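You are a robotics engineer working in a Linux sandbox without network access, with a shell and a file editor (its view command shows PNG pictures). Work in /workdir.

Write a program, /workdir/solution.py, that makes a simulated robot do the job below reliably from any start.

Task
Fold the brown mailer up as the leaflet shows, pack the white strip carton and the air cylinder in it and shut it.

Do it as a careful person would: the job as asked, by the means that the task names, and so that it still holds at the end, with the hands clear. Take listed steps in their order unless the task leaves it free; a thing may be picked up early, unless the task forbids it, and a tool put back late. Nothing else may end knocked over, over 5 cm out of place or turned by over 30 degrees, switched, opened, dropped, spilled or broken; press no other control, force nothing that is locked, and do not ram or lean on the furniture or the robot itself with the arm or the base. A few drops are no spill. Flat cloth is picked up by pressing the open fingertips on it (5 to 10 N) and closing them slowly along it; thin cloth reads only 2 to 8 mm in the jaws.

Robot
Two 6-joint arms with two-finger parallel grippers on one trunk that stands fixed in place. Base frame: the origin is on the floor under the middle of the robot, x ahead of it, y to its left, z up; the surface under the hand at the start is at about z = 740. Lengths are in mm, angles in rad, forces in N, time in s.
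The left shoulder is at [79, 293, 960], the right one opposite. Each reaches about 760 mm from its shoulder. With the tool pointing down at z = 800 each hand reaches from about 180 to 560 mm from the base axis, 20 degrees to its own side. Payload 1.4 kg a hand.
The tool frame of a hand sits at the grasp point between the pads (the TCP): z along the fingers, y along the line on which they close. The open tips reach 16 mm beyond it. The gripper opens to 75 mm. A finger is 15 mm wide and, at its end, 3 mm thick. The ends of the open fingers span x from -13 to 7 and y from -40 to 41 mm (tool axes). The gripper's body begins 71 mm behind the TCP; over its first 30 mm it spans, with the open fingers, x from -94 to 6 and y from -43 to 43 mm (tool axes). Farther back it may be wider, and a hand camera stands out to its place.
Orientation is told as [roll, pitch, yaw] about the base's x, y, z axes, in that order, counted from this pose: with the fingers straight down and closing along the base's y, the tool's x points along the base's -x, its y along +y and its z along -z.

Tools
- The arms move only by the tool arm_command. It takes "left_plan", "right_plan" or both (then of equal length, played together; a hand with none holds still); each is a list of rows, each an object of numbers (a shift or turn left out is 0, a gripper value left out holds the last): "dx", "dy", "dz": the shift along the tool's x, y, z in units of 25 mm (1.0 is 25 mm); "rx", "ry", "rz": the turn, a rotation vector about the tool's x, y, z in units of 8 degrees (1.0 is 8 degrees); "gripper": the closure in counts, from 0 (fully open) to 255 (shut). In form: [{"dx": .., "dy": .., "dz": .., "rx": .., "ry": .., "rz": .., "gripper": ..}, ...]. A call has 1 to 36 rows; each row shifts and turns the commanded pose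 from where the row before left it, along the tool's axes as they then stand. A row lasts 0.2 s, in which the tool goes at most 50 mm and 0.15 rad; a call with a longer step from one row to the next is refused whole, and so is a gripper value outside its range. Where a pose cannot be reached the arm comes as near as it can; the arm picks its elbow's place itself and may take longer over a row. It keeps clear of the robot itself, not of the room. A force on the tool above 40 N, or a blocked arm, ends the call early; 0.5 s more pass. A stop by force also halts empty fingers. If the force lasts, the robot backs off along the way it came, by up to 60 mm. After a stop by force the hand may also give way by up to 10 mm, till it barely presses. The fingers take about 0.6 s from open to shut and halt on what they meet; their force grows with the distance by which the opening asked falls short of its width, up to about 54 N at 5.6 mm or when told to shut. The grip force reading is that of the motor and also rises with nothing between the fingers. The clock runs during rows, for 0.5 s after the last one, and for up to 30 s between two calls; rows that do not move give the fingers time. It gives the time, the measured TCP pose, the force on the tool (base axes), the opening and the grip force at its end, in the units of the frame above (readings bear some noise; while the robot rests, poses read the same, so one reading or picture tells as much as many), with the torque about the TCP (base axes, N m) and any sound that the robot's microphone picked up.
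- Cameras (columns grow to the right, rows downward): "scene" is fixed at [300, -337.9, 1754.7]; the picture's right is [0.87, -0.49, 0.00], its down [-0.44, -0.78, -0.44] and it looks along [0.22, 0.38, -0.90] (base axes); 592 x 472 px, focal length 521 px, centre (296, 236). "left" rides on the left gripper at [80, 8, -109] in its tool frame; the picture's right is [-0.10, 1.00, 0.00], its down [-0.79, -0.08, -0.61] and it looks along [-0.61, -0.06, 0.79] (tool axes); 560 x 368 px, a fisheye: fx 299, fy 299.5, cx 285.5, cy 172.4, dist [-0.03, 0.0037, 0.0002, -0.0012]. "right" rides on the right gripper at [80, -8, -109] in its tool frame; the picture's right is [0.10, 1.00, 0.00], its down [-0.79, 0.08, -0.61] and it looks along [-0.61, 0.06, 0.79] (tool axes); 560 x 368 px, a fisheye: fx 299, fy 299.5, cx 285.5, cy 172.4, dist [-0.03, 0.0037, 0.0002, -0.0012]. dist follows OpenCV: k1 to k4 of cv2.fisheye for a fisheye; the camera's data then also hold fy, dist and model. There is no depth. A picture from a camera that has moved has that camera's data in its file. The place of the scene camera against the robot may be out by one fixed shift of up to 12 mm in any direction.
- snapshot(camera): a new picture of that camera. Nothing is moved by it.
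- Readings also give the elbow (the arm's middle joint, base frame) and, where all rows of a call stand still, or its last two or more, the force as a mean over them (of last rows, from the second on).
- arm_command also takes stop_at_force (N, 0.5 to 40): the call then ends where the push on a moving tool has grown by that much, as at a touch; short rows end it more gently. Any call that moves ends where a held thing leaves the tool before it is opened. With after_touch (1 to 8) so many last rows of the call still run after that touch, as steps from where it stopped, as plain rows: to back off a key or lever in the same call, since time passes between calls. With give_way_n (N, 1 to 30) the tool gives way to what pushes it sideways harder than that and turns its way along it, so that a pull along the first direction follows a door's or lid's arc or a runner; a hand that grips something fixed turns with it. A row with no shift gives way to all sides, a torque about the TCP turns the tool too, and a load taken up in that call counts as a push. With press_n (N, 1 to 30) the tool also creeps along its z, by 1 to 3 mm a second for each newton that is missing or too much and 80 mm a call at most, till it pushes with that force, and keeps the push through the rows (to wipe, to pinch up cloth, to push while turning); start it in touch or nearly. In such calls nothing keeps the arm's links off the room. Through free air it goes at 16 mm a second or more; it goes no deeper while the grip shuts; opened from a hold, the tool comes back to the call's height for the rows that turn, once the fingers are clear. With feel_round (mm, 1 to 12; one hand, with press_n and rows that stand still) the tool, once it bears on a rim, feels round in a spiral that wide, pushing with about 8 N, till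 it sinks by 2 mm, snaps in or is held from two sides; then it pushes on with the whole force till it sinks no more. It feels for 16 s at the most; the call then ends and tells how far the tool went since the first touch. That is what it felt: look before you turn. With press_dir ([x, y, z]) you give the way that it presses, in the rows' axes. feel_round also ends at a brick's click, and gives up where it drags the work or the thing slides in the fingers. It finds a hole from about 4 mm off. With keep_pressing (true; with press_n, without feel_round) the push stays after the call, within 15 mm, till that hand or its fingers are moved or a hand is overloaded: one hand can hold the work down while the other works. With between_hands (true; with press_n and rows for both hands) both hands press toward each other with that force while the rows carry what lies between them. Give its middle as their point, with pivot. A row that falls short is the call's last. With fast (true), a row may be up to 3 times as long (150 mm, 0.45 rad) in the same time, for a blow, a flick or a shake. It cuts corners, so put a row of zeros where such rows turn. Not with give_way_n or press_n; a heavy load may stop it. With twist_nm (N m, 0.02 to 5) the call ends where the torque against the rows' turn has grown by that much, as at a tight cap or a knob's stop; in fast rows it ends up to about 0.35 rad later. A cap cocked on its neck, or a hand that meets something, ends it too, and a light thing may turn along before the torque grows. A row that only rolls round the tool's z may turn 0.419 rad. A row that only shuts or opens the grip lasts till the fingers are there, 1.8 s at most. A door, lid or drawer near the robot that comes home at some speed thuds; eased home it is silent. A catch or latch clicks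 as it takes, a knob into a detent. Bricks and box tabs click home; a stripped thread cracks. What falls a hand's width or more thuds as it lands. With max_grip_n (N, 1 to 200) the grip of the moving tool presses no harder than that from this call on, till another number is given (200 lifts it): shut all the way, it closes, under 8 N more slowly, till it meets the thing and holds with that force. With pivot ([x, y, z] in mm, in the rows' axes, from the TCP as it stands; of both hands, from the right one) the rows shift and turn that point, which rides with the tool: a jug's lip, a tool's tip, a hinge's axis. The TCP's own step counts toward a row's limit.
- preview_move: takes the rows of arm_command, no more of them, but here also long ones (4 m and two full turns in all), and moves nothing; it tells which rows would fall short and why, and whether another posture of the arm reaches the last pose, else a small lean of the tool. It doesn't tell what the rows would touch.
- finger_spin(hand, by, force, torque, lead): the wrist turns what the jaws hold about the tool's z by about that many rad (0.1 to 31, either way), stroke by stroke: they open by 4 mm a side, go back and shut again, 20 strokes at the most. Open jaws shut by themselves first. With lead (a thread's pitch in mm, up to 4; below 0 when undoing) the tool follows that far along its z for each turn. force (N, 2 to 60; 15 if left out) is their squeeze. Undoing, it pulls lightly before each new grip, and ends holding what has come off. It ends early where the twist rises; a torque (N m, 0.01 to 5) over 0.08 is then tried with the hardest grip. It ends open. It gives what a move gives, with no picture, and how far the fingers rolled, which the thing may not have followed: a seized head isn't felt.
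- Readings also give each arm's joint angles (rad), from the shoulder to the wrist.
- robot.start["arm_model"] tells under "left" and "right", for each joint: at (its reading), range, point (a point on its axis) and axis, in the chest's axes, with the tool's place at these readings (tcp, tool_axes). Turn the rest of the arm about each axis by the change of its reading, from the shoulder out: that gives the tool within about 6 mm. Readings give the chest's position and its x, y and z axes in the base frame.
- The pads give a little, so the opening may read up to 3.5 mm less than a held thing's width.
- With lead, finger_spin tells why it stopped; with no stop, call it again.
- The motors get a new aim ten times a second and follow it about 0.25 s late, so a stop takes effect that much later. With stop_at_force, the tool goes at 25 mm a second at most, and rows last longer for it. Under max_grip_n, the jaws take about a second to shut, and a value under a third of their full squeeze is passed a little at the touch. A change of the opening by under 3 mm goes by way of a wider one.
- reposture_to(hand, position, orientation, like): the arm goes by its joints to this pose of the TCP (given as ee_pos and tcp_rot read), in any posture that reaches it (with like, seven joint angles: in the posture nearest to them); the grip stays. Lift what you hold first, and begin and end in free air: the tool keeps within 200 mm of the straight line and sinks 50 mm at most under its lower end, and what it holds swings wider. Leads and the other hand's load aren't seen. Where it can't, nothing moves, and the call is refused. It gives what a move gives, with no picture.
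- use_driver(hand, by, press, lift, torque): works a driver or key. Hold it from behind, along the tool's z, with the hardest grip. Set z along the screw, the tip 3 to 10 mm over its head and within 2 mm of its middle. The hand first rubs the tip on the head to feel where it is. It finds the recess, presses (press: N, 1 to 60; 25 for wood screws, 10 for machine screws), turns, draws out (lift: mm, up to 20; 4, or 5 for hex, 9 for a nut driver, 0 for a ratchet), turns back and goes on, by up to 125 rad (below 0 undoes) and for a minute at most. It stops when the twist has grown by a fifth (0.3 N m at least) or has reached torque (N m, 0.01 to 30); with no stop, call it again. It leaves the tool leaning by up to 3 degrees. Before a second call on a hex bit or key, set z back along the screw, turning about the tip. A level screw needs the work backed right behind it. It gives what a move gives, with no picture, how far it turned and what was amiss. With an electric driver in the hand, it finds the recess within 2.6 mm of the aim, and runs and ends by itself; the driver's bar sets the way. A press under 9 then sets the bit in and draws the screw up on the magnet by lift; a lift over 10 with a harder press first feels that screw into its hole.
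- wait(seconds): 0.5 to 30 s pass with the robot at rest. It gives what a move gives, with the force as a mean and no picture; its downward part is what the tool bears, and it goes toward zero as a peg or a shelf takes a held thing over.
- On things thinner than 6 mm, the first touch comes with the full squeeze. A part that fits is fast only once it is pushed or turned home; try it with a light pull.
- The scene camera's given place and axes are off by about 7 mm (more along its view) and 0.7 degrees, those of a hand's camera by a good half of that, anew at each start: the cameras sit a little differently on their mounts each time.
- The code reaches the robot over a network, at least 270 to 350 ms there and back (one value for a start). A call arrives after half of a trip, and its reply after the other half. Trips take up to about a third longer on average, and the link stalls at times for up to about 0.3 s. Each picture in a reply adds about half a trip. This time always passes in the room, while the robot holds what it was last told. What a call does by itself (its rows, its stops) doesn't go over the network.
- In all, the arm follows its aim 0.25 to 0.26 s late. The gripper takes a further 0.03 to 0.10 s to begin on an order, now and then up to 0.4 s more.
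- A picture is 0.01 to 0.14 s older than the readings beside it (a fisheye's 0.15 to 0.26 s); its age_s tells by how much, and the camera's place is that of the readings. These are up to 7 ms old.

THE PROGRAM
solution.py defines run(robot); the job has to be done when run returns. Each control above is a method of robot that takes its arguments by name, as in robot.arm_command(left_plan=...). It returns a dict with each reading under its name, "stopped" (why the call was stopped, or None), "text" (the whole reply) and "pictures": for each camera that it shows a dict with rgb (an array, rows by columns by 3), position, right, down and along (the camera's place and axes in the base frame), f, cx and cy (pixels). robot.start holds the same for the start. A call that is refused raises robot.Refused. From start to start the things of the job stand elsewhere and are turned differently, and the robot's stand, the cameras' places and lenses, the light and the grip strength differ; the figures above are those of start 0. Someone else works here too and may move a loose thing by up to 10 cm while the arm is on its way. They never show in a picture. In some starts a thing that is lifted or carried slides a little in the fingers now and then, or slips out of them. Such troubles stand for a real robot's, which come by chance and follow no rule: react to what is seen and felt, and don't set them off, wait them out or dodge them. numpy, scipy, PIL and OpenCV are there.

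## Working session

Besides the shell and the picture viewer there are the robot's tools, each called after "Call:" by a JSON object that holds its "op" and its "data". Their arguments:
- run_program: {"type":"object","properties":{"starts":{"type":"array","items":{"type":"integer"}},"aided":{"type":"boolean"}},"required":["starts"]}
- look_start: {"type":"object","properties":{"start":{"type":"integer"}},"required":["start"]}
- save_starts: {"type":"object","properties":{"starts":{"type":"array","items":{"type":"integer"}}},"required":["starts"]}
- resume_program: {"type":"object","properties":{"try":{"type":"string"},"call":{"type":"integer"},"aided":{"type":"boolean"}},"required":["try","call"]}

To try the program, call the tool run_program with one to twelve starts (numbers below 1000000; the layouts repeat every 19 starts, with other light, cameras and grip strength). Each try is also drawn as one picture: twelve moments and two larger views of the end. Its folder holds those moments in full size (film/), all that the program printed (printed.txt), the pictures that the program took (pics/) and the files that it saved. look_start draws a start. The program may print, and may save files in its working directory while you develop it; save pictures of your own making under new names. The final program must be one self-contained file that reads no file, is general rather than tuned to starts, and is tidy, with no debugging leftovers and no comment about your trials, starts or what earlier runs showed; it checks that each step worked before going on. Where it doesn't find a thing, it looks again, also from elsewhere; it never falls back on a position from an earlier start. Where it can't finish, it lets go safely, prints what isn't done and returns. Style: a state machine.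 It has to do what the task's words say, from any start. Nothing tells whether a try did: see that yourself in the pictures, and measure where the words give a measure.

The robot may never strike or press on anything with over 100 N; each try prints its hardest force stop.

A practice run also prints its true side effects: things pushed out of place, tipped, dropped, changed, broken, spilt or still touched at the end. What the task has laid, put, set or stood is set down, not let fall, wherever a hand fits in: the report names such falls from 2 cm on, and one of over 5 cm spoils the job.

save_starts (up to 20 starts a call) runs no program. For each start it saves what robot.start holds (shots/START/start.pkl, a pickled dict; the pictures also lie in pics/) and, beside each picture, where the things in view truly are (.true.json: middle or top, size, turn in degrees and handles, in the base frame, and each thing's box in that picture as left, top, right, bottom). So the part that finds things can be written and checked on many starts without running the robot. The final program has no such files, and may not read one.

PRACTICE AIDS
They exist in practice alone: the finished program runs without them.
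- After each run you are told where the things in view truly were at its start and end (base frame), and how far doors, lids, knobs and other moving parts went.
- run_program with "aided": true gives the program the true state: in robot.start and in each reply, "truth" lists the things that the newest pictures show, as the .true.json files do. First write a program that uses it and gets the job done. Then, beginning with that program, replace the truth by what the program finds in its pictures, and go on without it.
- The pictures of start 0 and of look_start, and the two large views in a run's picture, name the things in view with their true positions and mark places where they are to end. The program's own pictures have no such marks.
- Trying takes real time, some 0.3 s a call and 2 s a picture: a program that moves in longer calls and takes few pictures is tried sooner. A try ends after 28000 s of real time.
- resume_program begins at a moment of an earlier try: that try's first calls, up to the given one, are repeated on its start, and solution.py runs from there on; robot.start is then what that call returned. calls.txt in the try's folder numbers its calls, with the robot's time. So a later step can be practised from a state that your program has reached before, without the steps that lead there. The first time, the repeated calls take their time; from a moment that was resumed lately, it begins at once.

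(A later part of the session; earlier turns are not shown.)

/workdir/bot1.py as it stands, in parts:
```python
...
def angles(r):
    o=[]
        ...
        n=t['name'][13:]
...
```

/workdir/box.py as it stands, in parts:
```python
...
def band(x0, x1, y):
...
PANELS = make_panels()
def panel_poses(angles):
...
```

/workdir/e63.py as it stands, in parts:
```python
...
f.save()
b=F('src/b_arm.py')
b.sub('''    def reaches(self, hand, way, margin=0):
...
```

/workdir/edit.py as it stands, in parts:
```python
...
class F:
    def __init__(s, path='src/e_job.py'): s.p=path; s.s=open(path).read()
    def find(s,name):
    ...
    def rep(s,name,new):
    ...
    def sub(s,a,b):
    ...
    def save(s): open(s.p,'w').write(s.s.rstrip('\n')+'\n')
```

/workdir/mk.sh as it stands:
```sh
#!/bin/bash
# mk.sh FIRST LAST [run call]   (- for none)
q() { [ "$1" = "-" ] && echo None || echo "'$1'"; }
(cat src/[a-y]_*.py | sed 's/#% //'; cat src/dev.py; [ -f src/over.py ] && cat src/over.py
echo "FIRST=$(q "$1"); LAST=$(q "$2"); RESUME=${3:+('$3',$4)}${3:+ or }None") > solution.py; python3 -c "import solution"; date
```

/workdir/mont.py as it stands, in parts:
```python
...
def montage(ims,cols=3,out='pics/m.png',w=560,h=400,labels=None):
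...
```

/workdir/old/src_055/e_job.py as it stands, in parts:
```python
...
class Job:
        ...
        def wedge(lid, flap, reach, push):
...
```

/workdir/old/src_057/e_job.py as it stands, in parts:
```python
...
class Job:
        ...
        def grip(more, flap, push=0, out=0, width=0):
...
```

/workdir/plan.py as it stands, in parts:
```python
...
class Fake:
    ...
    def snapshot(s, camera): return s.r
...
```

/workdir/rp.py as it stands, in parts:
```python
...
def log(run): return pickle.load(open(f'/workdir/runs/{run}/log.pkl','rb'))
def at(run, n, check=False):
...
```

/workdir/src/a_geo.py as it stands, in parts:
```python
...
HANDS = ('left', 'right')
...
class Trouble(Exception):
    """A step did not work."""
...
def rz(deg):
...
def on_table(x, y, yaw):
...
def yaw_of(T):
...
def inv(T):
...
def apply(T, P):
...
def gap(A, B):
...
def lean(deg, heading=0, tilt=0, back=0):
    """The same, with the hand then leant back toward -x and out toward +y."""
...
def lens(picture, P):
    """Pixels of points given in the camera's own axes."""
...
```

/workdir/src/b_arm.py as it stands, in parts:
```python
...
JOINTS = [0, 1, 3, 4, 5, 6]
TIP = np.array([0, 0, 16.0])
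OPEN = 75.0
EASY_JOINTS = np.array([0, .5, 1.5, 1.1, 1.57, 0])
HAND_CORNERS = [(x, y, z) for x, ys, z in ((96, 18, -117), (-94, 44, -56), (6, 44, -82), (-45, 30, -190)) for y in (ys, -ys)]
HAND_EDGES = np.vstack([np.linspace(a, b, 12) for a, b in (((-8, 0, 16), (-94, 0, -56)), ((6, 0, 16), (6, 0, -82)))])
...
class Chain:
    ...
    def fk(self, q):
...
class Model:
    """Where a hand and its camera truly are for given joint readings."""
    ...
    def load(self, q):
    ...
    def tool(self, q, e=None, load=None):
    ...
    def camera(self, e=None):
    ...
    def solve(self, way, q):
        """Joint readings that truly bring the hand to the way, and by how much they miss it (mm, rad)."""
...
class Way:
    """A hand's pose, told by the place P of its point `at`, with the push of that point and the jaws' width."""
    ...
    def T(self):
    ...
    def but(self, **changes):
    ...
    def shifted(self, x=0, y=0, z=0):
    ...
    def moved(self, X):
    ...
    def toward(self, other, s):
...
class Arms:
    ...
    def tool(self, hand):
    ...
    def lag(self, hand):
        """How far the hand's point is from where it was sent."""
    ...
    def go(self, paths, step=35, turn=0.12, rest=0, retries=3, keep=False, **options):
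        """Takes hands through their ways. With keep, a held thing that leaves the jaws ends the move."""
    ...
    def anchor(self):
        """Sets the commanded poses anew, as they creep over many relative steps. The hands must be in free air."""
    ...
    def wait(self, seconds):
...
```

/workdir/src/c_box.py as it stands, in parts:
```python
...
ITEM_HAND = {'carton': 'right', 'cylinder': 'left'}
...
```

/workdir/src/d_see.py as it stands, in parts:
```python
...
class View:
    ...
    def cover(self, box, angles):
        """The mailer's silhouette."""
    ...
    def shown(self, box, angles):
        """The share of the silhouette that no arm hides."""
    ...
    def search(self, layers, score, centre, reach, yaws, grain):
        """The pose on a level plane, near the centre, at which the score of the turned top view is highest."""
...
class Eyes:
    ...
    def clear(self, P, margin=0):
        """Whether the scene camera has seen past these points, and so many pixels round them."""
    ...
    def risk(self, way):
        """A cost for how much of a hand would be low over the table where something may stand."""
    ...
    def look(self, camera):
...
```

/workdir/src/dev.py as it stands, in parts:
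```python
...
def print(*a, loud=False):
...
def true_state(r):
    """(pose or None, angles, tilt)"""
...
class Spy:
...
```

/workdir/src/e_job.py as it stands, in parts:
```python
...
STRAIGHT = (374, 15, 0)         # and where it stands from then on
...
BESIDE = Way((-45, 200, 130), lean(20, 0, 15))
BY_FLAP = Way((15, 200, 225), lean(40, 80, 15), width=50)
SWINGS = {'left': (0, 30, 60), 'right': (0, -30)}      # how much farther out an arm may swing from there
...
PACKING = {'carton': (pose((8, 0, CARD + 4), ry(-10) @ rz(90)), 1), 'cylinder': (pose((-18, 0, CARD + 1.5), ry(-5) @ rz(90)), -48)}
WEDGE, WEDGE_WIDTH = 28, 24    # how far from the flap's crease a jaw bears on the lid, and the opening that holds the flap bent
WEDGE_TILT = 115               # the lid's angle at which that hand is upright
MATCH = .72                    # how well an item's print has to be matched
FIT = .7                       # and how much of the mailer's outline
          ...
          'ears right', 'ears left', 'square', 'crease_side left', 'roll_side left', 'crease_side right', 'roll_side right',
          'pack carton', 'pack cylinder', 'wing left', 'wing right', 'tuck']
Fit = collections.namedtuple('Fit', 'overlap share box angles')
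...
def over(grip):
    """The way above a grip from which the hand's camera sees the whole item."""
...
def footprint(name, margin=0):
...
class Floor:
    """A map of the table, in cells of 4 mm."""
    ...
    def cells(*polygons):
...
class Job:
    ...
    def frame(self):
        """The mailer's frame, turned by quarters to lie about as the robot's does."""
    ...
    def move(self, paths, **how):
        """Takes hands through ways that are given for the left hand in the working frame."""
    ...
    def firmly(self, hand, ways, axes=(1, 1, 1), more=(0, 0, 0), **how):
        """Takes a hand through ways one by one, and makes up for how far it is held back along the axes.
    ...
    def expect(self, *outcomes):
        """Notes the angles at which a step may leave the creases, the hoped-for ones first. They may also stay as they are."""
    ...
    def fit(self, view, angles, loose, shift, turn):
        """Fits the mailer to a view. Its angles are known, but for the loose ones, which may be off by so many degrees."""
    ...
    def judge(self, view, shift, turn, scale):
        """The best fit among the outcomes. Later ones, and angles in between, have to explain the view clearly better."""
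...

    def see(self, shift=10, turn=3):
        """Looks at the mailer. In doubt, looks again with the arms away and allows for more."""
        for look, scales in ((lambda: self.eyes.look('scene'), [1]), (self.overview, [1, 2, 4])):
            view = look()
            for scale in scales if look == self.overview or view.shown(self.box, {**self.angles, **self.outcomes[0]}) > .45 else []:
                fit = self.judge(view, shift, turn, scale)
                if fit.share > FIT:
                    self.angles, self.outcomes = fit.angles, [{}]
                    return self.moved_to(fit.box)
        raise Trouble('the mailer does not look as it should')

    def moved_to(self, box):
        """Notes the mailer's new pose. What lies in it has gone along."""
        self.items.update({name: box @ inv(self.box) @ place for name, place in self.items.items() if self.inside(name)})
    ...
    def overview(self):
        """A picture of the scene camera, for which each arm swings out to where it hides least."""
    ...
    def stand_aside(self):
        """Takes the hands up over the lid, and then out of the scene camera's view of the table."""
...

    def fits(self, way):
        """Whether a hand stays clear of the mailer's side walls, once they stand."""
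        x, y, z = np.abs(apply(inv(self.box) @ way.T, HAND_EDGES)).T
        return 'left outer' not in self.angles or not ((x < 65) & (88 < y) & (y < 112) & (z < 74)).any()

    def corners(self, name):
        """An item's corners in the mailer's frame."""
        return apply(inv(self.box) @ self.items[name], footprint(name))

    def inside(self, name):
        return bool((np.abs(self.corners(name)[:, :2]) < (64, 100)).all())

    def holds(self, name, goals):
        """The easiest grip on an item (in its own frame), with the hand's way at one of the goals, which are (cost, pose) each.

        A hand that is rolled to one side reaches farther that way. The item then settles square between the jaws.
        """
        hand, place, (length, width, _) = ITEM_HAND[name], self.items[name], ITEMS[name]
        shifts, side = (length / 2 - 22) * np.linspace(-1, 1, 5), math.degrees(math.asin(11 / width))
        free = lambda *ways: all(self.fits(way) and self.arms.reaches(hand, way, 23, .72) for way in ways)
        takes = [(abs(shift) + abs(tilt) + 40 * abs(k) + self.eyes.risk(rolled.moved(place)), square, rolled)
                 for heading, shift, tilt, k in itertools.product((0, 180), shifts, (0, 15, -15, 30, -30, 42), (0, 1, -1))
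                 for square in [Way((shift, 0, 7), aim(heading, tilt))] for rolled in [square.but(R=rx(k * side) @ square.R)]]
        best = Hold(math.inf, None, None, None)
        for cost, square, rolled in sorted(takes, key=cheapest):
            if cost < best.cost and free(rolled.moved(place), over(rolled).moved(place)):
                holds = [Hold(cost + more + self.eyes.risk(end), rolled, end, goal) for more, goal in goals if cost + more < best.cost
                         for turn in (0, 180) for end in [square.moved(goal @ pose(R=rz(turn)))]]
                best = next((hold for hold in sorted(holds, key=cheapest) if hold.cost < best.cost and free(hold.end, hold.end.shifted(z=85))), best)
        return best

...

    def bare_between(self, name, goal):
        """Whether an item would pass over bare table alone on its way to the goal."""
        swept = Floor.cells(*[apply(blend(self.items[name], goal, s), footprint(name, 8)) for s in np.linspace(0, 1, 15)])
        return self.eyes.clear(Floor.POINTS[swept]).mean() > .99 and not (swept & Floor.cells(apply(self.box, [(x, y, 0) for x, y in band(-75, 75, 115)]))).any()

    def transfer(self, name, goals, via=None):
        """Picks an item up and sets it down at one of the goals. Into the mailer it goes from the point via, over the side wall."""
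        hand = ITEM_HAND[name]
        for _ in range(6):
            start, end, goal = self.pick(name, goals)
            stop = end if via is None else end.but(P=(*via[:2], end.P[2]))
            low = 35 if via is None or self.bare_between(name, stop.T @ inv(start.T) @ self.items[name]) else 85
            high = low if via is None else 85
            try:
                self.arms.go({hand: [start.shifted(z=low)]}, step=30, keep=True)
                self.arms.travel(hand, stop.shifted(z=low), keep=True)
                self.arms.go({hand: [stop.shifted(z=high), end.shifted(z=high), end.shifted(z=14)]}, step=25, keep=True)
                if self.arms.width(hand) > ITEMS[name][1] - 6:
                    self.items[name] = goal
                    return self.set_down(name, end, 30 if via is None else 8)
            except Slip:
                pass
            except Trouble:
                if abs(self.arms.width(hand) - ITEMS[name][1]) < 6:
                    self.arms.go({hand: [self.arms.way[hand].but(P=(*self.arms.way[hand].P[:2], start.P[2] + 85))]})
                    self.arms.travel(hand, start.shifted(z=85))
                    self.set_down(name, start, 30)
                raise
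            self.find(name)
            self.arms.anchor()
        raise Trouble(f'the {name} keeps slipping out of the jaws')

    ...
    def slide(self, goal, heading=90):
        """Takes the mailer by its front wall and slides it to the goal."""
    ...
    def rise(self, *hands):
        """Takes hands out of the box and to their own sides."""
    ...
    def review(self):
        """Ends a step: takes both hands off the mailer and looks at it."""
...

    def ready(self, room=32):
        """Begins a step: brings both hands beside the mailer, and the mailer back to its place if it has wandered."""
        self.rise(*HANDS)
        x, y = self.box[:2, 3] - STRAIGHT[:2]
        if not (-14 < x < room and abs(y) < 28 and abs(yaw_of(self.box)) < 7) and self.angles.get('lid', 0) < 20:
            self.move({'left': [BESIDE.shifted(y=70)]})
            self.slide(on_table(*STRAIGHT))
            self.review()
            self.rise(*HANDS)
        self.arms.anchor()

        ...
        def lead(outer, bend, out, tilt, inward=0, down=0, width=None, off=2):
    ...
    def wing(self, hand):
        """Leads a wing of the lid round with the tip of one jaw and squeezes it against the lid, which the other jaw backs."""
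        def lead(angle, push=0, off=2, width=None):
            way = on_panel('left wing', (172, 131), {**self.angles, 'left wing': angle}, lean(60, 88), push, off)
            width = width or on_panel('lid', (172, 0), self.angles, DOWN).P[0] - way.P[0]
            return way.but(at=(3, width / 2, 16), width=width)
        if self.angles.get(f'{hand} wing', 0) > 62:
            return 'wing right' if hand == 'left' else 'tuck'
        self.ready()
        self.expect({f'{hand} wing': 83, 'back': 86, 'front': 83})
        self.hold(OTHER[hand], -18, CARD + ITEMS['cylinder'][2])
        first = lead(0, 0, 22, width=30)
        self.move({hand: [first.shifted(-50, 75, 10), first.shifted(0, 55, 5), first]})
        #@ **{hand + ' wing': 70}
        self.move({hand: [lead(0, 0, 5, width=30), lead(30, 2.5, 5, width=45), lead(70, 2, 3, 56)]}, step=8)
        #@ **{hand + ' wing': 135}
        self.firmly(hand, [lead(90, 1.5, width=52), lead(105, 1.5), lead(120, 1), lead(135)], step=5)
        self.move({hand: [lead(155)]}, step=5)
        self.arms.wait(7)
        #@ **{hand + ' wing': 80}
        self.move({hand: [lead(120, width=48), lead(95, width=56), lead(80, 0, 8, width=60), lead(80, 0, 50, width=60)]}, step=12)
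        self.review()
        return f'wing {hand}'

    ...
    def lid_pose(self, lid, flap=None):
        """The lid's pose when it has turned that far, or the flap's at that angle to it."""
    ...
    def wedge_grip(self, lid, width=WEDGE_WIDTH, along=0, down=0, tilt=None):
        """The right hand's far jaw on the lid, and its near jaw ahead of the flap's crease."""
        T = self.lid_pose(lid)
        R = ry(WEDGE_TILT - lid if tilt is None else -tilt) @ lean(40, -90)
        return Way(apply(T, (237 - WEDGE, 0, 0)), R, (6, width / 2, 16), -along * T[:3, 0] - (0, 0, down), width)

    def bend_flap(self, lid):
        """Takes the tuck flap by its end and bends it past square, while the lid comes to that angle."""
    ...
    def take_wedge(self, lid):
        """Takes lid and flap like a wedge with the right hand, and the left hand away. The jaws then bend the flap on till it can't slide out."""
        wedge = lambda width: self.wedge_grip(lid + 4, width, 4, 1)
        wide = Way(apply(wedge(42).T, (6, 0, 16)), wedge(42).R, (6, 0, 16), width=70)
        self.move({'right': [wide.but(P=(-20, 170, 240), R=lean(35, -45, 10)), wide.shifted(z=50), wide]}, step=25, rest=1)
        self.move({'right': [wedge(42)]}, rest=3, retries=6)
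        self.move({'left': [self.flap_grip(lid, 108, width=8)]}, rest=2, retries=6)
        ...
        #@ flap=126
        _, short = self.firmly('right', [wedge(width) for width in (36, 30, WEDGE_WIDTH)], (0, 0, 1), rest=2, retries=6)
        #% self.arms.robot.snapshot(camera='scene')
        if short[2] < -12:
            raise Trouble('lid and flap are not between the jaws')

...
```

```bash
cd /workdir && python3 - <<'E'
from rp import *
import glob
for d in sorted(glob.glob('runs/05[789]_start*')):
    L=pickle.load(open(d+'/log.pkl','rb')); M=None; o=[]
    for k,(tag,r,info) in enumerate(L):
        m,a,t=SOL.true_state(r); M=m if m is not None else M
        if re.search('drag:1[78]',tag):
            P={}
            for h in HANDS:
                mod=Model(L[0][1],h); mod.error=info['err'][h]; P[h]=apply(inv(info['G']@M)@mod.tool(np.array(r[h+'_joint angles'])[JOINTS]),TIP)
            s='(%.0f,%.0f)'%tuple(P['left'][:2])
            if tag.endswith('17'): o.append(s)
            else: o[-1]+='>'+s+('STOP z%.0f'%P['left'][2] if r.get('stopped') else '')
    if any('STOP' in x for x in o) or d[5:8]=='059': print(d[5:],*o)
E
```

```text
057_start25 (262,-3)>(179,52)STOP z3 (266,-0)>(248,16)
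058_start45 (88,124)>(26,130) (183,116)>(143,144)STOP z-0 (264,-0)>(235,62) (266,-0)>(262,10)
059_start60 (88,128)>(41,110) (184,115)>(153,132) (265,0)>(246,35) (266,-1)>(263,7)
059_start62 (-90,123)>(-166,59) (-2,133)>(-86,120) (182,114)>(144,152)STOP z0 (267,3)>(245,60) (265,3)>(262,9)
059_start65 (88,126)>(39,152) (186,114)>(176,130) (263,-1)>(259,23)
059_start66 (184,117)>(59,201) (265,3)>(225,72) (267,-2)>(259,12)
059_start67 (-7,135)>(-27,153) (180,117)>(165,161)STOP z-0 (267,0)>(268,24)
059_start68 (-5,134)>(-84,111) (89,129)>(31,156) (185,115)>(174,133) (266,2)>(259,35)
059_start70 (186,113)>(163,126) (187,113)>(178,109) (264,-3)>(239,69) (263,-3)>(261,12)
059_start71 (-4,134)>(-61,112) (182,119)>(125,163) (262,7)>(243,53) (266,4)>(263,7)
059_start72 (183,116)>(153,133) (264,3)>(256,21)
059_start73 (182,116)>(146,152) (264,1)>(239,62) (263,-0)>(262,6) (263,-2)>(266,5)
059_start74 (263,2)>(247,77) (263,0)>(261,11)
059_start75 (85,129)>(25,129) (182,119)>(156,138) (263,3)>(246,45) (264,1)>(262,3)
```

```bash
cd /workdir && grep -h TROUBLE runs/059_start*/trace.txt | cut -c1-110 | grep -v "pack cyl"; grep -B14 -A12 "TROUBLE 444" runs/059_start62/trace.txt | cut -c1-170 | grep -v "^[0-9]* stand_asi\|let_go\|anchor"; grep -B12 -m1 "TROUBLE" runs/059_start72/trace.txt | cut -c1-170 | grep -v "^[0-9]* stand_asi\|let_go\|anchor"
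```

```text
TROUBLE 72 turn_blank a move was cut short (stopped in row 13 (left hand): the force on the tool passed its li
TROUBLE 252 roll_side left a move was cut short (stopped in row 8 (left hand): the held thing left the tool; t
TROUBLE 444 wing right the mailer does not look as it should [('wing', 1644), ('review', 1426), ('see', 994)]
TROUBLE 66 turn_blank a move was cut short (stopped in row 18 (left hand): the force on the tool passed its li
TROUBLE 347 pack carton the carton lies out of reach [('pack', 1605), ('transfer', 1163), ('pick', 1127)]
TROUBLE 329 pack carton the mailer does not look as it should [('pack', 1616), ('review', 1426), ('see', 994)]
TROUBLE 381 wing left the mailer does not look as it should [('wing', 1644), ('review', 1426), ('see', 994)]
444 overview:12 #48 scene
   see 0.64 4288 M(381,22,1.8) err(-3.3,-1.2,0.4)
   see 0.62 4052 M(381,22,1.8) err(-3.3,-1.4,0.4)
   see 0.69 4274 M(380,22,1.5) err(-3.8,-1.1,0.2) Rw=85/? B=85/? F=87/?
   see 0.70 4289 M(381,22,1.7) err(-3.1,-1.2,0.4)
   see 0.63 4053 M(381,22,1.8) err(-3.3,-1.4,0.4)
   see 0.73 4288 M(380,23,1.7) err(-4.6,-0.9,0.3) B=88/? lid=9/? tilt=4/? F=84/? RFe=91/? RBe=83/? LFe=85/90 LBe=90/90 Lo=90/90 Lt=78/78 Li=100/101 Ro=90/? Rt=78/? Ri=100
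   see 0.70 4289 M(381,22,1.7) err(-3.1,-1.1,0.4)
   see 0.63 4053 M(381,22,1.8) err(-3.3,-1.4,0.4)
   see 0.74 4280 M(380,22,1.7) err(-4.6,-1.0,0.4) B=88/? lid=9/? tilt=4/? F=85/? RFe=92/? RBe=81/? LFe=85/90 LBe=90/90 Lo=90/90 Lt=76/78 Li=100/101 Ro=90/? Rt=77/? Ri=100
TROUBLE 444 wing right the mailer does not look as it should [('wing', 1644), ('review', 1426), ('see', 994)]
wing right: the mailer does not look as it should
447 see:3 #49 scene
   see 0.64 4059 M(381,22,1.8) err(-3.2,-1.4,0.4)
   see 0.70 4298 M(381,22,1.8) err(-3.1,-1.2,0.4)
   see 0.72 4291 M(380,22,1.6) err(-3.9,-1.1,0.2) Rw=85/? B=85/? F=88/?
== 447 wing right t=1174 03:28:29
== 447 tuck t=1174 03:28:29
448 rise:7 l(-45,200,130)d(0,1,1)F(1,2,2)w75 r(-45,-200,130)d(-1,-0,2)F(-2,-1,0)w75 RBe=90 RFe=90 Ri=99 Ro=90 Rt=80 Rw=87
324 see:3 #35 scene
   see 0.68 7094 M(399,24,2.5) err(-0.7,0.6,0.1)
329 overview:12 #36 scene
   see 0.69 7121 M(399,24,2.4) err(-0.8,0.8,0.0)
   see 0.67 7124 M(399,24,2.5) err(-0.8,0.6,0.1)
   see 0.77 7089 M(399,24,2.5) err(-1.6,1.1,0.1) B=84/? lid=7/? tilt=1/? F=83/? RFe=88/? RBe=82/? LFe=85/90 LBe=85/90 Lo=90/90 Lt=78/78 Li=100/101 Ro=88/? Rt=78/? Ri=100/
   see 0.69 7121 M(399,24,2.4) err(-0.8,0.7,0.0)
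   see 0.76 7106 M(399,24,2.5) err(-1.1,0.5,0.1) B=85/? lid=7/? tilt=1/? F=83/? RFe=77/? RBe=82/? LFe=84/90 LBe=84/90 Lo=90/90 Lt=75/78 Li=100/101 Ro=89/? Rt=77/? Ri=100/
TROUBLE 329 pack carton the mailer does not look as it should [('pack', 1616), ('review', 1426), ('see', 994)]
```

```bash
cd /workdir && cat > cv.py <<'E'
"""predicted hand camera views: cv.py hand RUN:call ..."""
from rp import *
from mont import montage
ims=[];lab=[]; h=sys.argv[1]
for s in sys.argv[2:]:
    run,n=s.split(':'); n=int(n); L=log(run); A={}; M=None
    for tag,r,info in L[:n+1]:
        m,a,t=SOL.true_state(r); A.update(a); M=m if m is not None else M
    mod=Model(L[0][1],h); mod.error=info['err'][h]; T=mod.tool(np.array(r[h+'_joint angles'])[JOINTS]); C=T@mod.camera(); pic=L[0][1]['pictures'][h]
    im=np.full((368,560,3),230,np.uint8); P=panel_poses(A); polys=[]
    for name,(_,_,_,o) in PANELS.items():
        o=np.array(o,float); pts=np.vstack([np.linspace(a,b,12) for a,b in zip(o,np.roll(o,-1,0))]); Q=apply(inv(C)@info['G']@M@P[name],np.c_[pts,np.zeros(len(pts))])
        polys.append((-np.linalg.norm(Q,axis=1).mean(),name,lens(pic,Q)))
    for _,name,uv in sorted(polys,key=lambda p:p[0]):
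        col={'flap':(230,60,60),'lid':(60,160,60)}.get(name,(80,80,230) if 'wing' in name else (170,130,90))
        cv2.fillPoly(im,[uv.astype(np.int32)],col); cv2.polylines(im,[uv.astype(np.int32)],True,(0,0,0),1)
    w=r[h+'_width']
    for s_ in (1,-1):
        F=[(6,s_*w/2,16),(6,s_*w/2,-60),(6,s_*(w/2+14),-60),(6,s_*(w/2+3),16)]
        cv2.polylines(im,[lens(pic,apply(inv(C)@T,F)).astype(np.int32)],True,(0,0,0),2)
    ims.append(im); lab.append('%s %.0f/%.0f'%(s,A['back']+A['lid'],A['flap']))
montage(ims,3,w=560,h=368,labels=lab)
E
python3 cv.py right 059_start60:415 059_start62:460 059_start66:366 059_start60:417 059_start62:463 059_start66:368
```

```text
(no output)
```

View /workdir/pics/m.png

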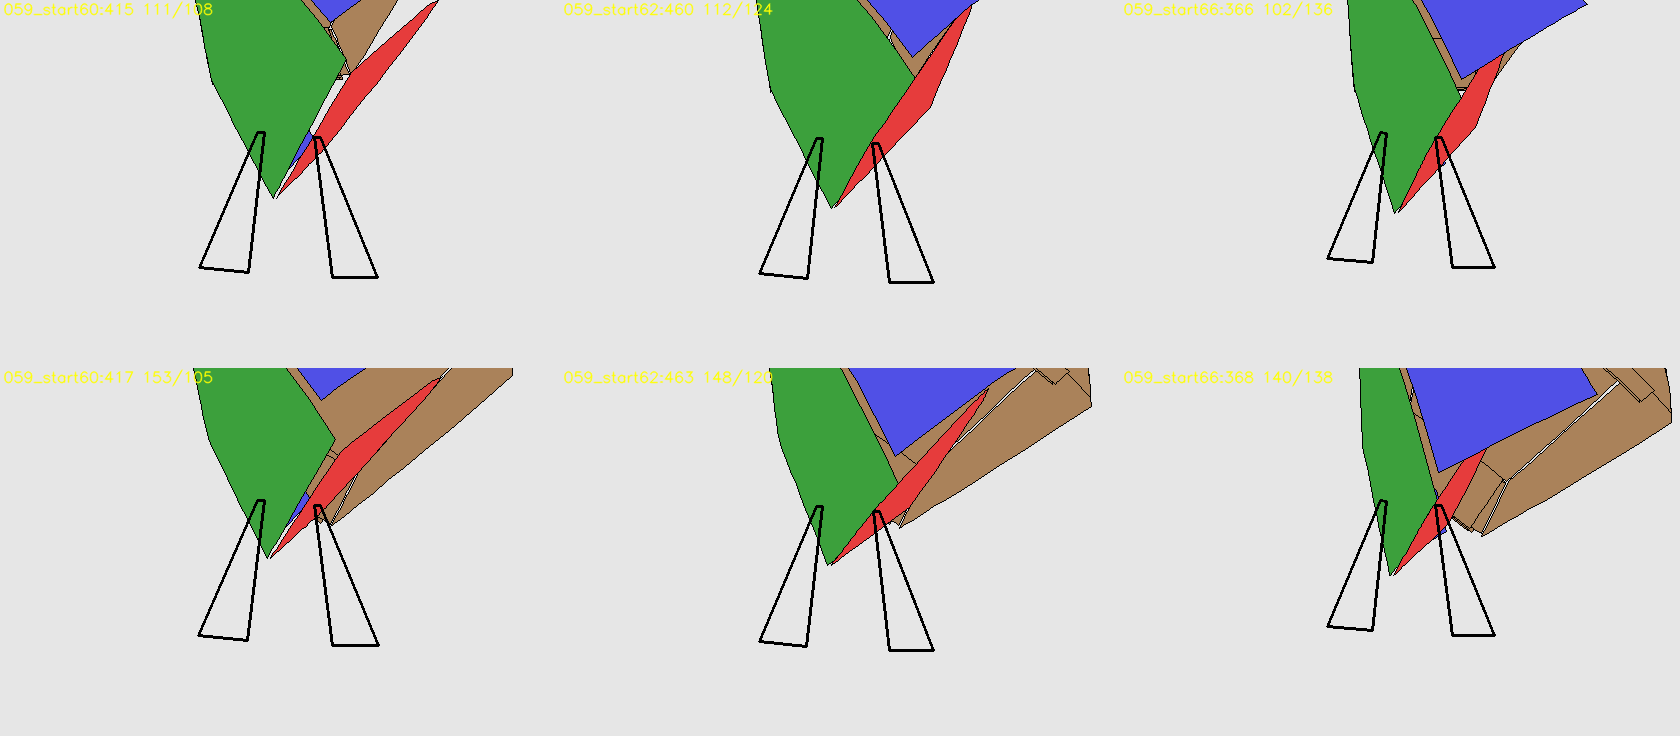

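```bash
cd /workdir && cat > tk4.py <<'E'
"""hinge error (true - believed) and hand lag through the tuck"""
from rp import *
import glob
for d in sorted(glob.glob(f'runs/{sys.argv[1]}_start*')):
    L=log(d[5:]); A={}; o=[]; M=None
    for tag,r,info in L:
        m,a,t=SOL.true_state(r); A.update(a); M=m if m is not None else M
        if tag.startswith('go') and re.search(sys.argv[2],tag) and not r.get('stopped'):
            H=apply(inv(info['box'])@info['G']@M@panel_poses(A)['lid'],(122,0,0))-apply(panel_poses(info['angles'])['lid'],(122,0,0))
            o.append('%s h%+.0f %.0f/%.0f|'%(tag.split()[-1][-4:],H[0],A['back']+A['lid'],A['flap']))
    if o: print(d[-2:],'B%.0f'%info['angles']['back'],*o)
E
python3 tk4.py 059 'bend_flap:(4|10)|take_wedg:[579]|tuck:16'
```

```text
60 B86 ap:4 h+0 93/-1| p:10 h+8 111/97| dg:5 h+8 111/98| dg:7 h+9 112/95| dg:9 h+9 114/99| dg:9 h+8 114/106| dg:9 h+5 111/108| k:16 h+13 153/105|
62 B86 ap:4 h+1 94/-1| p:10 h+8 111/97| dg:5 h+8 111/98| dg:7 h+8 111/96| dg:9 h+8 113/103| dg:9 h+7 113/112| dg:9 h+7 112/124| k:16 h+3 148/120|
65 B86 ap:4 h-0 93/-0| p:10 h+6 109/98| dg:5 h+6 109/99| dg:7 h+9 111/96| dg:9 h+8 115/99| dg:9 h+8 115/105| dg:9 h+7 115/115| k:16 h+7 154/110|
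66 B86 ap:4 h-1 94/-1| p:10 h+1 106/103| dg:5 h+1 106/104| dg:7 h+5 108/100| dg:9 h+4 109/112| dg:9 h+0 106/125| dg:9 h-5 102/136| k:16 h-5 140/138|
67 B86 ap:4 h+1 92/1| p:10 h+8 110/99| dg:5 h+8 110/100| dg:7 h+8 110/99| dg:9 h+7 113/110| dg:9 h+7 110/122| dg:9 h+6 109/131| k:16 h+5 147/129|
70 B86 ap:4 h-2 92/0| p:10 h+1 107/101| dg:5 h+1 107/102| dg:7 h+2 106/101| dg:9 h+2 108/109| dg:9 h+1 105/117| dg:9 h+0 104/132| k:16 h-1 138/135|
71 B86 ap:4 h-0 94/-1| p:10 h+8 111/97| dg:5 h+8 111/98| dg:7 h+7 111/93| dg:9 h+7 112/95| dg:9 h+7 114/104| dg:9 h+4 112/110| k:16 h+11 154/108|
72 B86 ap:4 h+1 92/-0| p:10 h+4 106/102| dg:5 h+4 106/103| dg:7 h+7 108/101| dg:9 h+6 107/109| dg:9 h+2 104/126| dg:9 h-1 102/137| k:16 h-2 137/140|
73 B86 ap:4 h-0 92/0| p:10 h+5 107/101| dg:5 h+4 108/101| dg:7 h+8 110/98| dg:9 h+6 111/103| dg:9 h+6 111/110| dg:9 h-2 105/132| k:16 h-5 136/144|
74 B86 ap:4 h-0 94/-1| p:10 h+7 110/99| dg:5 h+7 110/100| dg:7 h+8 110/98| dg:9 h+8 112/106| dg:9 h+5 108/115| dg:9 h+1 103/138| k:16 h-5 134/145|
75 B86 ap:4 h+0 93/-0| p:10 h+6 109/99| dg:5 h+6 109/100| dg:7 h+8 110/94| dg:9 h+8 112/101| dg:9 h+7 115/109| dg:9 h+7 114/117| k:16 h+7 153/115|
```

```bash
cd /workdir && python3 - <<'E'
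from rp import *
from mont import montage
ims=[];lab=[]
for run in ('058_start52','058_start38','058_start43'):
    L=log(run)
    for k,(tag,r,info) in enumerate(L):
        if tag.startswith('snap') and 'tuck:29' in tag and 'left' in r['pictures']:
            j=at(run,k); v=j.eyes.look('left'); im=np.ascontiguousarray(r['pictures']['left']['rgb']).copy()
            A={**j.angles,'back':87,'lid':94,'flap':84,'left wing':89,'right wing':89}
            box=L[-1][2]['box']
            for a,c in ((A,(0,255,0)),({**A,'lid':83,'flap':92},(255,0,0))):
                cs,_=cv2.findContours(v.cover(box,a),cv2.RETR_EXTERNAL,cv2.CHAIN_APPROX_NONE); cv2.drawContours(im,cs,-1,c,1)
            ims.append(im); lab.append(run)
montage(ims,3,w=560,h=368,labels=lab)
E
```

```text
(no output)
```

View /workdir/pics/m.png

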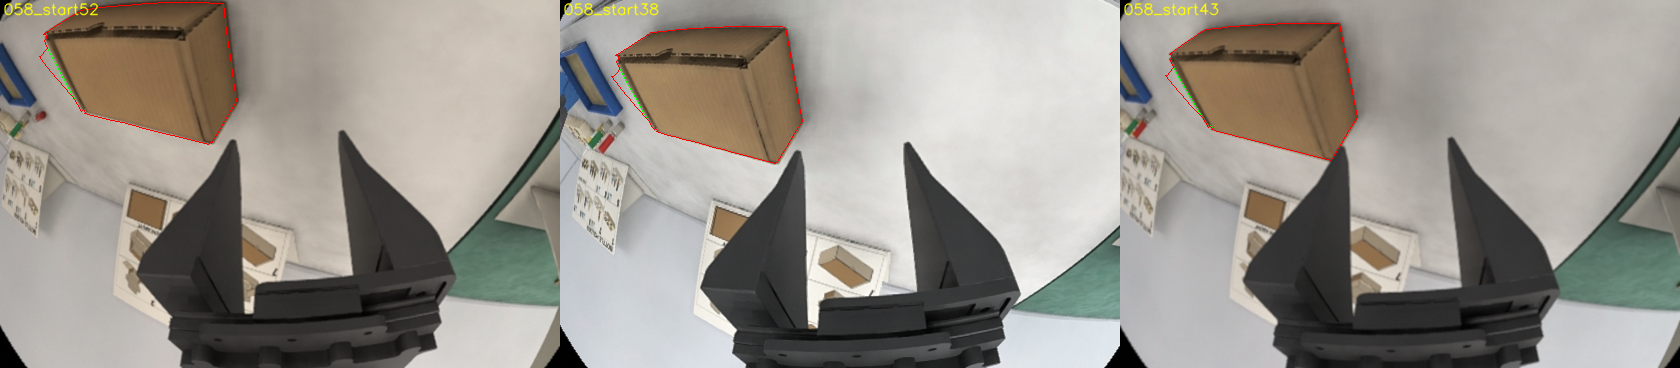

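```bash
cd /workdir && sed -n 198,236p src/d_see.py; python3 - <<'E' 2>&1 | grep -v "^   see"
from rp import *
import time
SOL.Spy.compare=lambda *a:None
for run in ('058_start52','058_start38','058_start43','058_start40','058_start44'):
    L=log(run)
    for k,(tag,r,info) in enumerate(L):
        if tag.startswith('snap') and 'tuck:29' in tag:
            h=list(r['pictures'])[0]
            j=at(run,k); j.arms.robot.compare=lambda *a:None; v=j.eyes.look(h); j.box=L[-1][2]['box']
            o=[]
            for lid in (181,173,165):
                A={**j.angles,'back':87,'lid':lid-87,'flap':84+(181-lid)*.7,'left wing':89,'right wing':89}
                f=j.fit(v,A,{},5,2); g=j.fit(v,A,{'lid':8},5,2); o.append('%d: %d %.2f -> %.0f'%(lid,f.overlap,f.share,g.angles['lid']+87))
            print(run,h,*o,sep=' | ')
E
```

```text
def settle(views, state, size, coarse=True):
    """Fits the mailer to the views. state(u) is its pose and its angles, where u is expected to lie within about 1 of zero.

    Gives u, its covariance, and the share of the visible outline that the picture bears out.
    """
    u = np.zeros(size)
    if coarse:
        def overlap(v):
            return sum((view.card * view.cover(*state(v))).sum() for view in views) - 15 * v @ v
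        best = overlap(u)
        for step in (1, .5, .25, .12):
            for _ in range(6):
                before = best
                for change in np.vstack([np.eye(size), -np.eye(size)]) * step:
                    value = overlap(u + change)
                    if value > best:
                        best, u = value, u + change
                if best == before:
                    break
    for reach in (10, 6, 4, 3):
        found = [(view, *view.edges(*state(u), reach)) for view in views]
        def misfit(v):
            box, angles = state(v)
            return np.concatenate([((view.pixels(placed(box, angles, panels, points)) - uv) * normal).sum(1)
                                   for view, panels, points, uv, normal in found])
        for _ in range(3):
            r = misfit(u)
            J = np.array([misfit(u + d) - r for d in 1e-3 * np.eye(size)]).T / 1e-3
            weight = .5 / (1 + (r / (reach / 4)) ** 2)
            covariance = np.linalg.inv(J.T * weight @ J + np.eye(size))
            u = u - covariance @ (J.T * weight @ r + u)
    visible = sum((np.abs(sample(view.card, (uv + 3 * normal)[None])) > .5).sum() for view in views
                  for _, _, uv, normal in [view.rim(*state(u))] if len(uv))
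    return u, covariance, (np.abs(r) < 1.5).sum() / max(visible, 30)


def sighting(view, box):
    """The flat blank's pose in the camera's axes and a square root of its weight, or None if it shows too little."""
058_start52 | right | 181: 19822 0.95 -> 176 | 173: 19806 0.92 -> 176 | 165: 19565 0.87 -> 176
058_start52 | left | 181: 20548 0.97 -> 176 | 173: 20558 0.97 -> 176 | 165: 20339 0.90 -> 176
058_start38 | right | 181: 18914 0.92 -> 176 | 173: 18896 0.90 -> 176 | 165: 18673 0.87 -> 176
058_start38 | left | 181: 18518 0.94 -> 183 | 173: 18514 0.94 -> 176 | 165: 18394 0.92 -> 176
058_start43 | right | 181: 19046 0.93 -> 177 | 173: 19024 0.92 -> 177 | 165: 18765 0.88 -> 177
058_start43 | left | 181: 18827 0.94 -> 181 | 173: 18809 0.91 -> 178 | 165: 18446 0.90 -> 178
058_start40 | right | 181: 18214 0.91 -> 184 | 173: 18240 0.89 -> 173 | 165: 18177 0.89 -> 173
058_start40 | left | 181: 17261 0.96 -> 183 | 173: 17252 0.95 -> 174 | 165: 17158 0.94 -> 174
058_start44 | right | 181: 18707 0.91 -> 176 | 173: 18698 0.90 -> 176 | 165: 18537 0.86 -> 176
058_start44 | left | 181: 18150 0.95 -> 186 | 173: 18138 0.93 -> 176 | 165: 17986 0.93 -> 176
```

```bash
cd /workdir && cat edit.py && python3 - <<'E'
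from edit import F
f=F('src/e_job.py')
# wedge
f.sub("WEDGE, WEDGE_WIDTH = 28, 24 ","WEDGE, WEDGE_WIDTH = 28, 28 ")
f.sub("MATCH = .72 ","SKID = 6                       # how far the mailer slides back while its flap is bent\nMATCH = .72 ")
f.sub("Way(apply(T, (237 - WEDGE, 0, 0)), R,","Way(apply(T, (237 - WEDGE, 0, 0)) + (SKID, 0, 0), R,")
f.sub("wedge = lambda width: self.wedge_grip(lid + 4, width, 4, 1)","wedge = lambda width: self.wedge_grip(lid + 9, width, 4, 1)")
f.sub("""        _, short = self.firmly('right', [wedge(width) for width in (36, 30, WEDGE_WIDTH)], (0, 0, 1), rest=2, retries=6)
        #% self.arms.robot.snapshot(camera='scene')
""","""        _, short = self.firmly('right', [wedge(width) for width in (37, 32.5, WEDGE_WIDTH)], (0, 0, 1), rest=2, retries=6)
        #% self.arms.robot.snapshot(camera='right')
""")
f.sub("""        self.move({'right': [wide.but(P=(-20, 170, 240)""","""        #% self.arms.robot.snapshot(camera='scene')
        self.move({'right': [wide.but(P=(-20, 170, 240)""")
f.sub("lead(155)]","lead(153)]")
f.rep('tuck','''    def lower_wedge(self):
        """Carries the wedge down till the flap is behind the front wall. Gives how far the hand has to be led ahead by then."""
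        ahead = 0
        for lid, along in ((117, 3.4), (125, 2.8), (133, 2.3), (141, 1.8), (148, 1.5), (154, 1.3), (158, 1.2), (160, 1.2)):
            tangent = self.lid_pose(lid)[:3, 2]
            #@ lid=lid - self.angles['back']
            self.move({'right': [self.wedge_grip(lid, along=along, down=1.5).shifted(*ahead * tangent)]}, step=6, rest=1, retries=6)
            short = self.arms.lag('right') @ self.frame[:3, :3] @ tangent - ahead
            ahead = np.clip(ahead + .7 * short, -8, 25)
        if short > 15:
            raise Trouble('the wings do not go in')
        return ahead

    def tuck(self):
        """Bends the flap, carries it down behind the front wall, frees it there and presses the lid home."""
        if self.lid > 140:
            return 'shut'
        self.ready()
        turn = lambda lid: lid - self.angles['back']
        start = min(self.lid + 8, 108)
        bent = {'lid': 13, 'flap': 58}
        self.expect(bent)
        self.bend_flap(start)
        self.angles.update(bent)
        self.take_wedge(start)
        self.expect({'lid': turn(181), 'flap': 84, 'left wing': 89, 'right wing': 89}, {'lid': turn(160), 'flap': 22})
        ahead = min(self.lower_wedge(), 15)
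        #% self.arms.robot.snapshot(camera='right')
        #@ flap=92, lid=turn(164)
        self.move({'right': [self.wedge_grip(lid, width, 0, 2.5, tilt).shifted(z=-ahead) for lid, width, tilt in ((162, 35, 35), (164, 44, 20))]}, step=5, retries=6)
        #@ flap=84, lid=turn(181)
        self.move({'right': [self.wedge_grip(lid, 64, 0, down, tilt) for lid, down, tilt in ((169, 3, 6), (176, 5, 0))]}, step=5, retries=6)
        self.press_lid(64, 10)
        return 'tuck'

    def press_lid(self, width, seconds):
        """Holds the lid down for a while with the right hand's far jaw."""
        self.move({'right': [self.wedge_grip(182, width, 0, 9, 0)]}, step=5, retries=6)
        self.arms.wait(seconds)
        self.move({'right': [self.wedge_grip(181, width, tilt=0).shifted(z=z) for z in (0, 30)]}, step=4)
        self.arms.wait(5)
        self.review()

    def shut(self):
        """Looks along the mailer's top with the left hand's camera, and presses the lid again if it has come up."""
        self.move({'left': [SIDE_VIEW]}, rest=2)
        view = self.eyes.look('left')
        self.move({'left': [BESIDE]})
        fit = self.fit(view, {**self.angles, 'lid': 170 - self.angles['back']}, {'lid': 8, 'flap': 10}, 5, 2)
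        if fit.share > FIT and fit.angles['lid'] + fit.angles['back'] > 175:
            return 'done'
        self.move({'right': [self.wedge_grip(181, 0, tilt=0).shifted(z=z) for z in (70, 25)]})
        self.press_lid(0, 20)
        return 'shut'
''')
f.sub("'wing right', 'tuck']","'wing right', 'tuck', 'shut']")
f.sub("BY_FLAP = ","SIDE_VIEW = Way((-20, 200, 110), lean(50, -90), width=OPEN)\nBY_FLAP = ")
# ready
f.rep('ready','''    def ready(self, room=32):
        """Begins a step: brings the mailer back to its place if it has wandered, and both hands beside it."""
        x, y = self.box[:2, 3] - STRAIGHT[:2]
        if not (-14 < x < room and abs(y) < 28 and abs(yaw_of(self.box)) < 7) and self.angles.get('lid', 0) < 20:
            self.stand_aside()
            self.slide(on_table(*STRAIGHT))
            self.review()
        self.rise(*HANDS)
        self.arms.anchor()
''')
f.rep('inside','''    def inside(self, name):
        return bool((np.abs(self.corners(name)[:, :2] - (5, 0)) < (70, 104)).all())
''')
f.rep('fits','''    def fits(self, way):
        """Whether a hand stays clear of the mailer's side walls and its lid, once they stand."""
        x, y, z = apply(inv(self.box) @ way.T, np.vstack([HAND_EDGES, HAND_CORNERS])).T
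        walls = (np.abs(x) < 65) & (np.abs(np.abs(y) - 100) < 12) & (z < 74)
        lid = (x > 55) & (np.abs(y) < 150) & (z < 240)
        return 'left outer' not in self.angles or not (walls | lid).any()
''')
f.sub("""        takes = [(abs(shift) + abs(tilt) + 40 * abs(k) + self.eyes.risk(rolled.moved(place)), square, rolled)""",
"""        risk = lambda grip: sum(self.eyes.risk(way.moved(place)) for way in (grip, grip.shifted(z=45).toward(over(grip), .5)))
        takes = [(abs(shift) + abs(tilt) + 40 * abs(k) + risk(rolled), square, rolled)""")
f.sub("""    def transfer(self, name, goals, via=None):""","""    def carrying_height(self, name, start, stop):
        \"\"\"How high the held item goes between two ways: low, in case it slips, where it and the hand pass over bare table alone.\"\"\"
        half = self.arms.halfway(ITEM_HAND[name], start, stop)
        ways = [a.toward(b, s) for a, b in ((start, half), (half, stop)) for s in np.linspace(0, 1, 8)]
        swept = Floor.cells(*[apply(way.T @ inv(start.T) @ self.items[name], footprint(name, 8)) for way in ways])
        mailer = Floor.cells(apply(self.box, [(x, y, 0) for x, y in band(-75, 75, 115)]))
        bare = self.eyes.clear(Floor.POINTS[swept]).mean() > .99 and not (swept & mailer).any()
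        return next((z for z in (35, 60) if bare and max(self.eyes.risk(way.shifted(z=z - 10)) for way in ways) < 10), 95)

    def transfer(self, name, goals, via=None):""")
f.rep('bare_between','')
f.sub("""            low = 35 if via is None or self.bare_between(name, stop.T @ inv(start.T) @ self.items[name]) else 85
""","""            low = self.carrying_height(name, start, stop)
""")
f.sub("""        raise Trouble('the mailer does not look as it should')
""","""        raise Trouble('the mailer does not look as it should')
""")
f.rep('see','''    def see(self, shift=10, turn=3):
        """Looks at the mailer. In doubt, looks again with the arms away and allows for more."""
        view = self.eyes.look('scene')
        fit = view.shown(self.box, {**self.angles, **self.outcomes[0]}) > .45 and self.judge(view, shift, turn, 1)
        if not fit or fit.share < FIT:
            view = self.overview()
            fits = (self.judge(view, shift, turn, scale) for scale in (1, 2, 4))
            fit = next((fit for fit in fits if fit.share > FIT), None) or self.judge(view, shift, turn, 1)
        if fit.share < FIT - .12:
            raise Trouble('the mailer does not look as it should')
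        self.angles, self.outcomes = fit.angles, [{}]
        self.moved_to(fit.box)
''')
f.save()
f=F('src/b_arm.py')
f.rep('travel','''    def halfway(self, hand, a, b):
        """The way between two others, with the hand turned the way round that its wrist allows."""
        model, half = self.model[hand], a.toward(b, .5)
        q = np.mean([model.solve(way, EASY_JOINTS)[0] for way in (a, b)], axis=0)
        return min([half, half.but(R=half.R @ rz(180))], key=lambda w: gap(w.T, model.chain.fk(q))[1])

    def travel(self, hand, way, **how):
        self.go({hand: [self.halfway(hand, self.way[hand].but(push=(0, 0, 0)), way), way]}, **how)
''')
f.save()
E
./mk.sh - -; cat q4.py p1.py; sed -n 1,200p plan.py | grep -n "def \|^class"
```

```text
import re
class F:
    def __init__(s, path='src/e_job.py'): s.p=path; s.s=open(path).read()
    def find(s,name):
        m=re.search(r'^( *)def %s\(.*?(?=^\1def |^class |^\1@|\Z)'%name,s.s,re.S|re.M); assert m,name; return m
    def rep(s,name,new):
        m=s.find(name); s.s=s.s[:m.start()]+(new.strip('\n')+'\n\n' if new else '')+s.s[m.end():]
    def sub(s,a,b):
        assert a in s.s,a; s.s=s.s.replace(a,b)
    def add(s,new): s.s=s.s.rstrip('\n')+'\n\n'+new.strip('\n')+'\n'
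    def save(s): open(s.p,'w').write(s.s.rstrip('\n')+'\n')
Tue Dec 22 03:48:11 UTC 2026
"""dry run of clear_table and turn_blank from a logged survey"""
from rp import *
for run in sys.argv[1:]:
    L=log(run); k=[k for k,l in enumerate(L) if l[0].startswith('snap') and 'scene' in l[1]['pictures'] and l[2]['G'] is not None][0]
    j=at(run,k,True); j.eyes.clutter=clutter(run); v=j.eyes.look('scene'); j.overview=lambda: v
    for n in ITEMS: j.find(n)
    print('#',run,j.box[:2,3],round(yaw_of(j.box)),{n:(T[:2,3].round().tolist(),round(yaw_of(T))) for n,T in j.items.items()})
    j.find=lambda n: None; j.look_at=lambda name,*a,**k: j.items[name]; j.arms.fake_width={'right':45,'left':32}; j.see=lambda **k: None
    j.arms.obs=[o for o in OBS if o[0].name in ('board','leaflet','leaflet2')]
    j.arms.quiet=True; m0=j.arms.missed
    def missed(h,miss):
        if miss[0]>3 or miss[1]>.1: print('  miss',h,np.round(miss,2).tolist(),j.arms.frames[-1][0] if j.arms.frames else '')
    j.arms.missed=missed
    try:
        play(j,'clear_table','turn_blank'); print('  ->',{n:(T[:2,3].round().tolist(),round(yaw_of(T))) for n,T in j.items.items()})
        n=0
        while j.turn_blank()=='turn_blank' and n<10: n+=1
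        print('  drags',n,'t=%.0f'%j.arms.robot.r['time_s'])
        j.angles.update({'left outer':90}); j.box=on_table(*STRAIGHT)
        j.angles.update({'front':84,'back':84,'lid':6,**{f'{h} {p}':a for h in HANDS for p,a in (('outer',90),('top',80),('inner',100),('front ear',90),('back ear',90))}}); j.arms.ang=dict(j.angles); j.arms.quiet=True; j.stand_aside(); j.arms.quiet=False; j.arms.obs=[]
        for n in ITEMS: print('  ',n,j.holds(n,[(0,j.box@PACKING[n][0])])[0]); j.pack(n)
    except Trouble as t: print('  TROUBLE',t)
from plan import *
j=dry(STRAIGHT,back=84,front=84,lid=7,left_front_ear=90,left_back_ear=90,right_front_ear=90,right_back_ear=90,left_outer=90,left_top=90,left_inner=90,right_outer=90,right_top=90,right_inner=90)
j.arms.quiet=True; j.rise(*HANDS); j.arms.quiet=False
j.angles.update(left_wing=0); j.angles.pop('left_wing'); j.angles.update({'left wing':82,'right wing':82}); j.arms.ang=dict(j.angles); play(j,'tuck')
print([(i,f[0]) for i,f in enumerate(j.arms.frames) if f[0][:4] in ('bend','take','tuck','<lam')])
j.arms.show(eval(sys.argv[1]),views=((-150,-480,130),),cols=4)
8:def boxpts(x, y, z): return [(a, b, c) for a in x for b in y for c in z]
9:def cyl(a, b, r, n=10):
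12:class Hull:
13:    def __init__(s, pts, name, step=6):
18:    def sd(s, P): return (P @ s.eq[:, :3].T + s.eq[:, 3]).max(1)
19:def dist(A, TA, B, TB, far=40):
23:def sect(z, x0, t): return boxpts((x0, 6.5), (0, t), (z,))
28:def handparts(s):
35:def link_poses(ch, q):
40:def armparts(ch):
46:def parts(h, q, w):
50:def boxparts(M, ang): return [(PH[n], M @ T) for n, T in panel_poses(ang).items()]
51:def nearest(A, B, skip=lambda a, b: False):
53:def lowest(A, skip=('tip+', 'tip-')): return min((round(float(apply(T, a.V)[:, 2].min() - 740), 1), a.name) for a, T in A if a.name not in skip)
54:def draw(items, eye, target, size=(640, 480), f=900, im=None, proj=None):
80:class Fake:
83:    def __init__(s, i=12):
85:    def arm_command(s, **k): return s.r
86:    def wait(s, seconds): s.r['time_s'] += seconds + .4; return s.r
87:    def snapshot(s, camera): return s.r
88:def report(A, B, worst, extra=()):
98:def worst_text(worst): return ['%s=%.0f(%s)' % (k, v[0], '/'.join(v[1:])) for k, v in worst.items() if v[0] < LIM[k.split('-')[-1]]]
99:def scene_items(Q, W, M, ang):
101:class Check(Arms):
102:    def setup(s, job):
106:    def hint(s, M=None, later=None, **a):
110:    def tool(s, h): return s.way[h].T if h in s.way else Arms.tool(s, h)
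111:    def anchor(s): pass
112:    def sync(s, h):
115:    def width(s, h): return getattr(s, 'fake_width', {}).get(h) or max(s.w[h], 3)
116:    def missed(s, h, miss):
118:    def go(s, paths, step=35, turn=0.12, rest=0, **o):
146:    def show(s, sel, views=((-500, 0, 500),), cols=4, size=(450, 340), f=620):
155:def dry(box, i=12, **angles):
160:def play(job, state, last=None):
```

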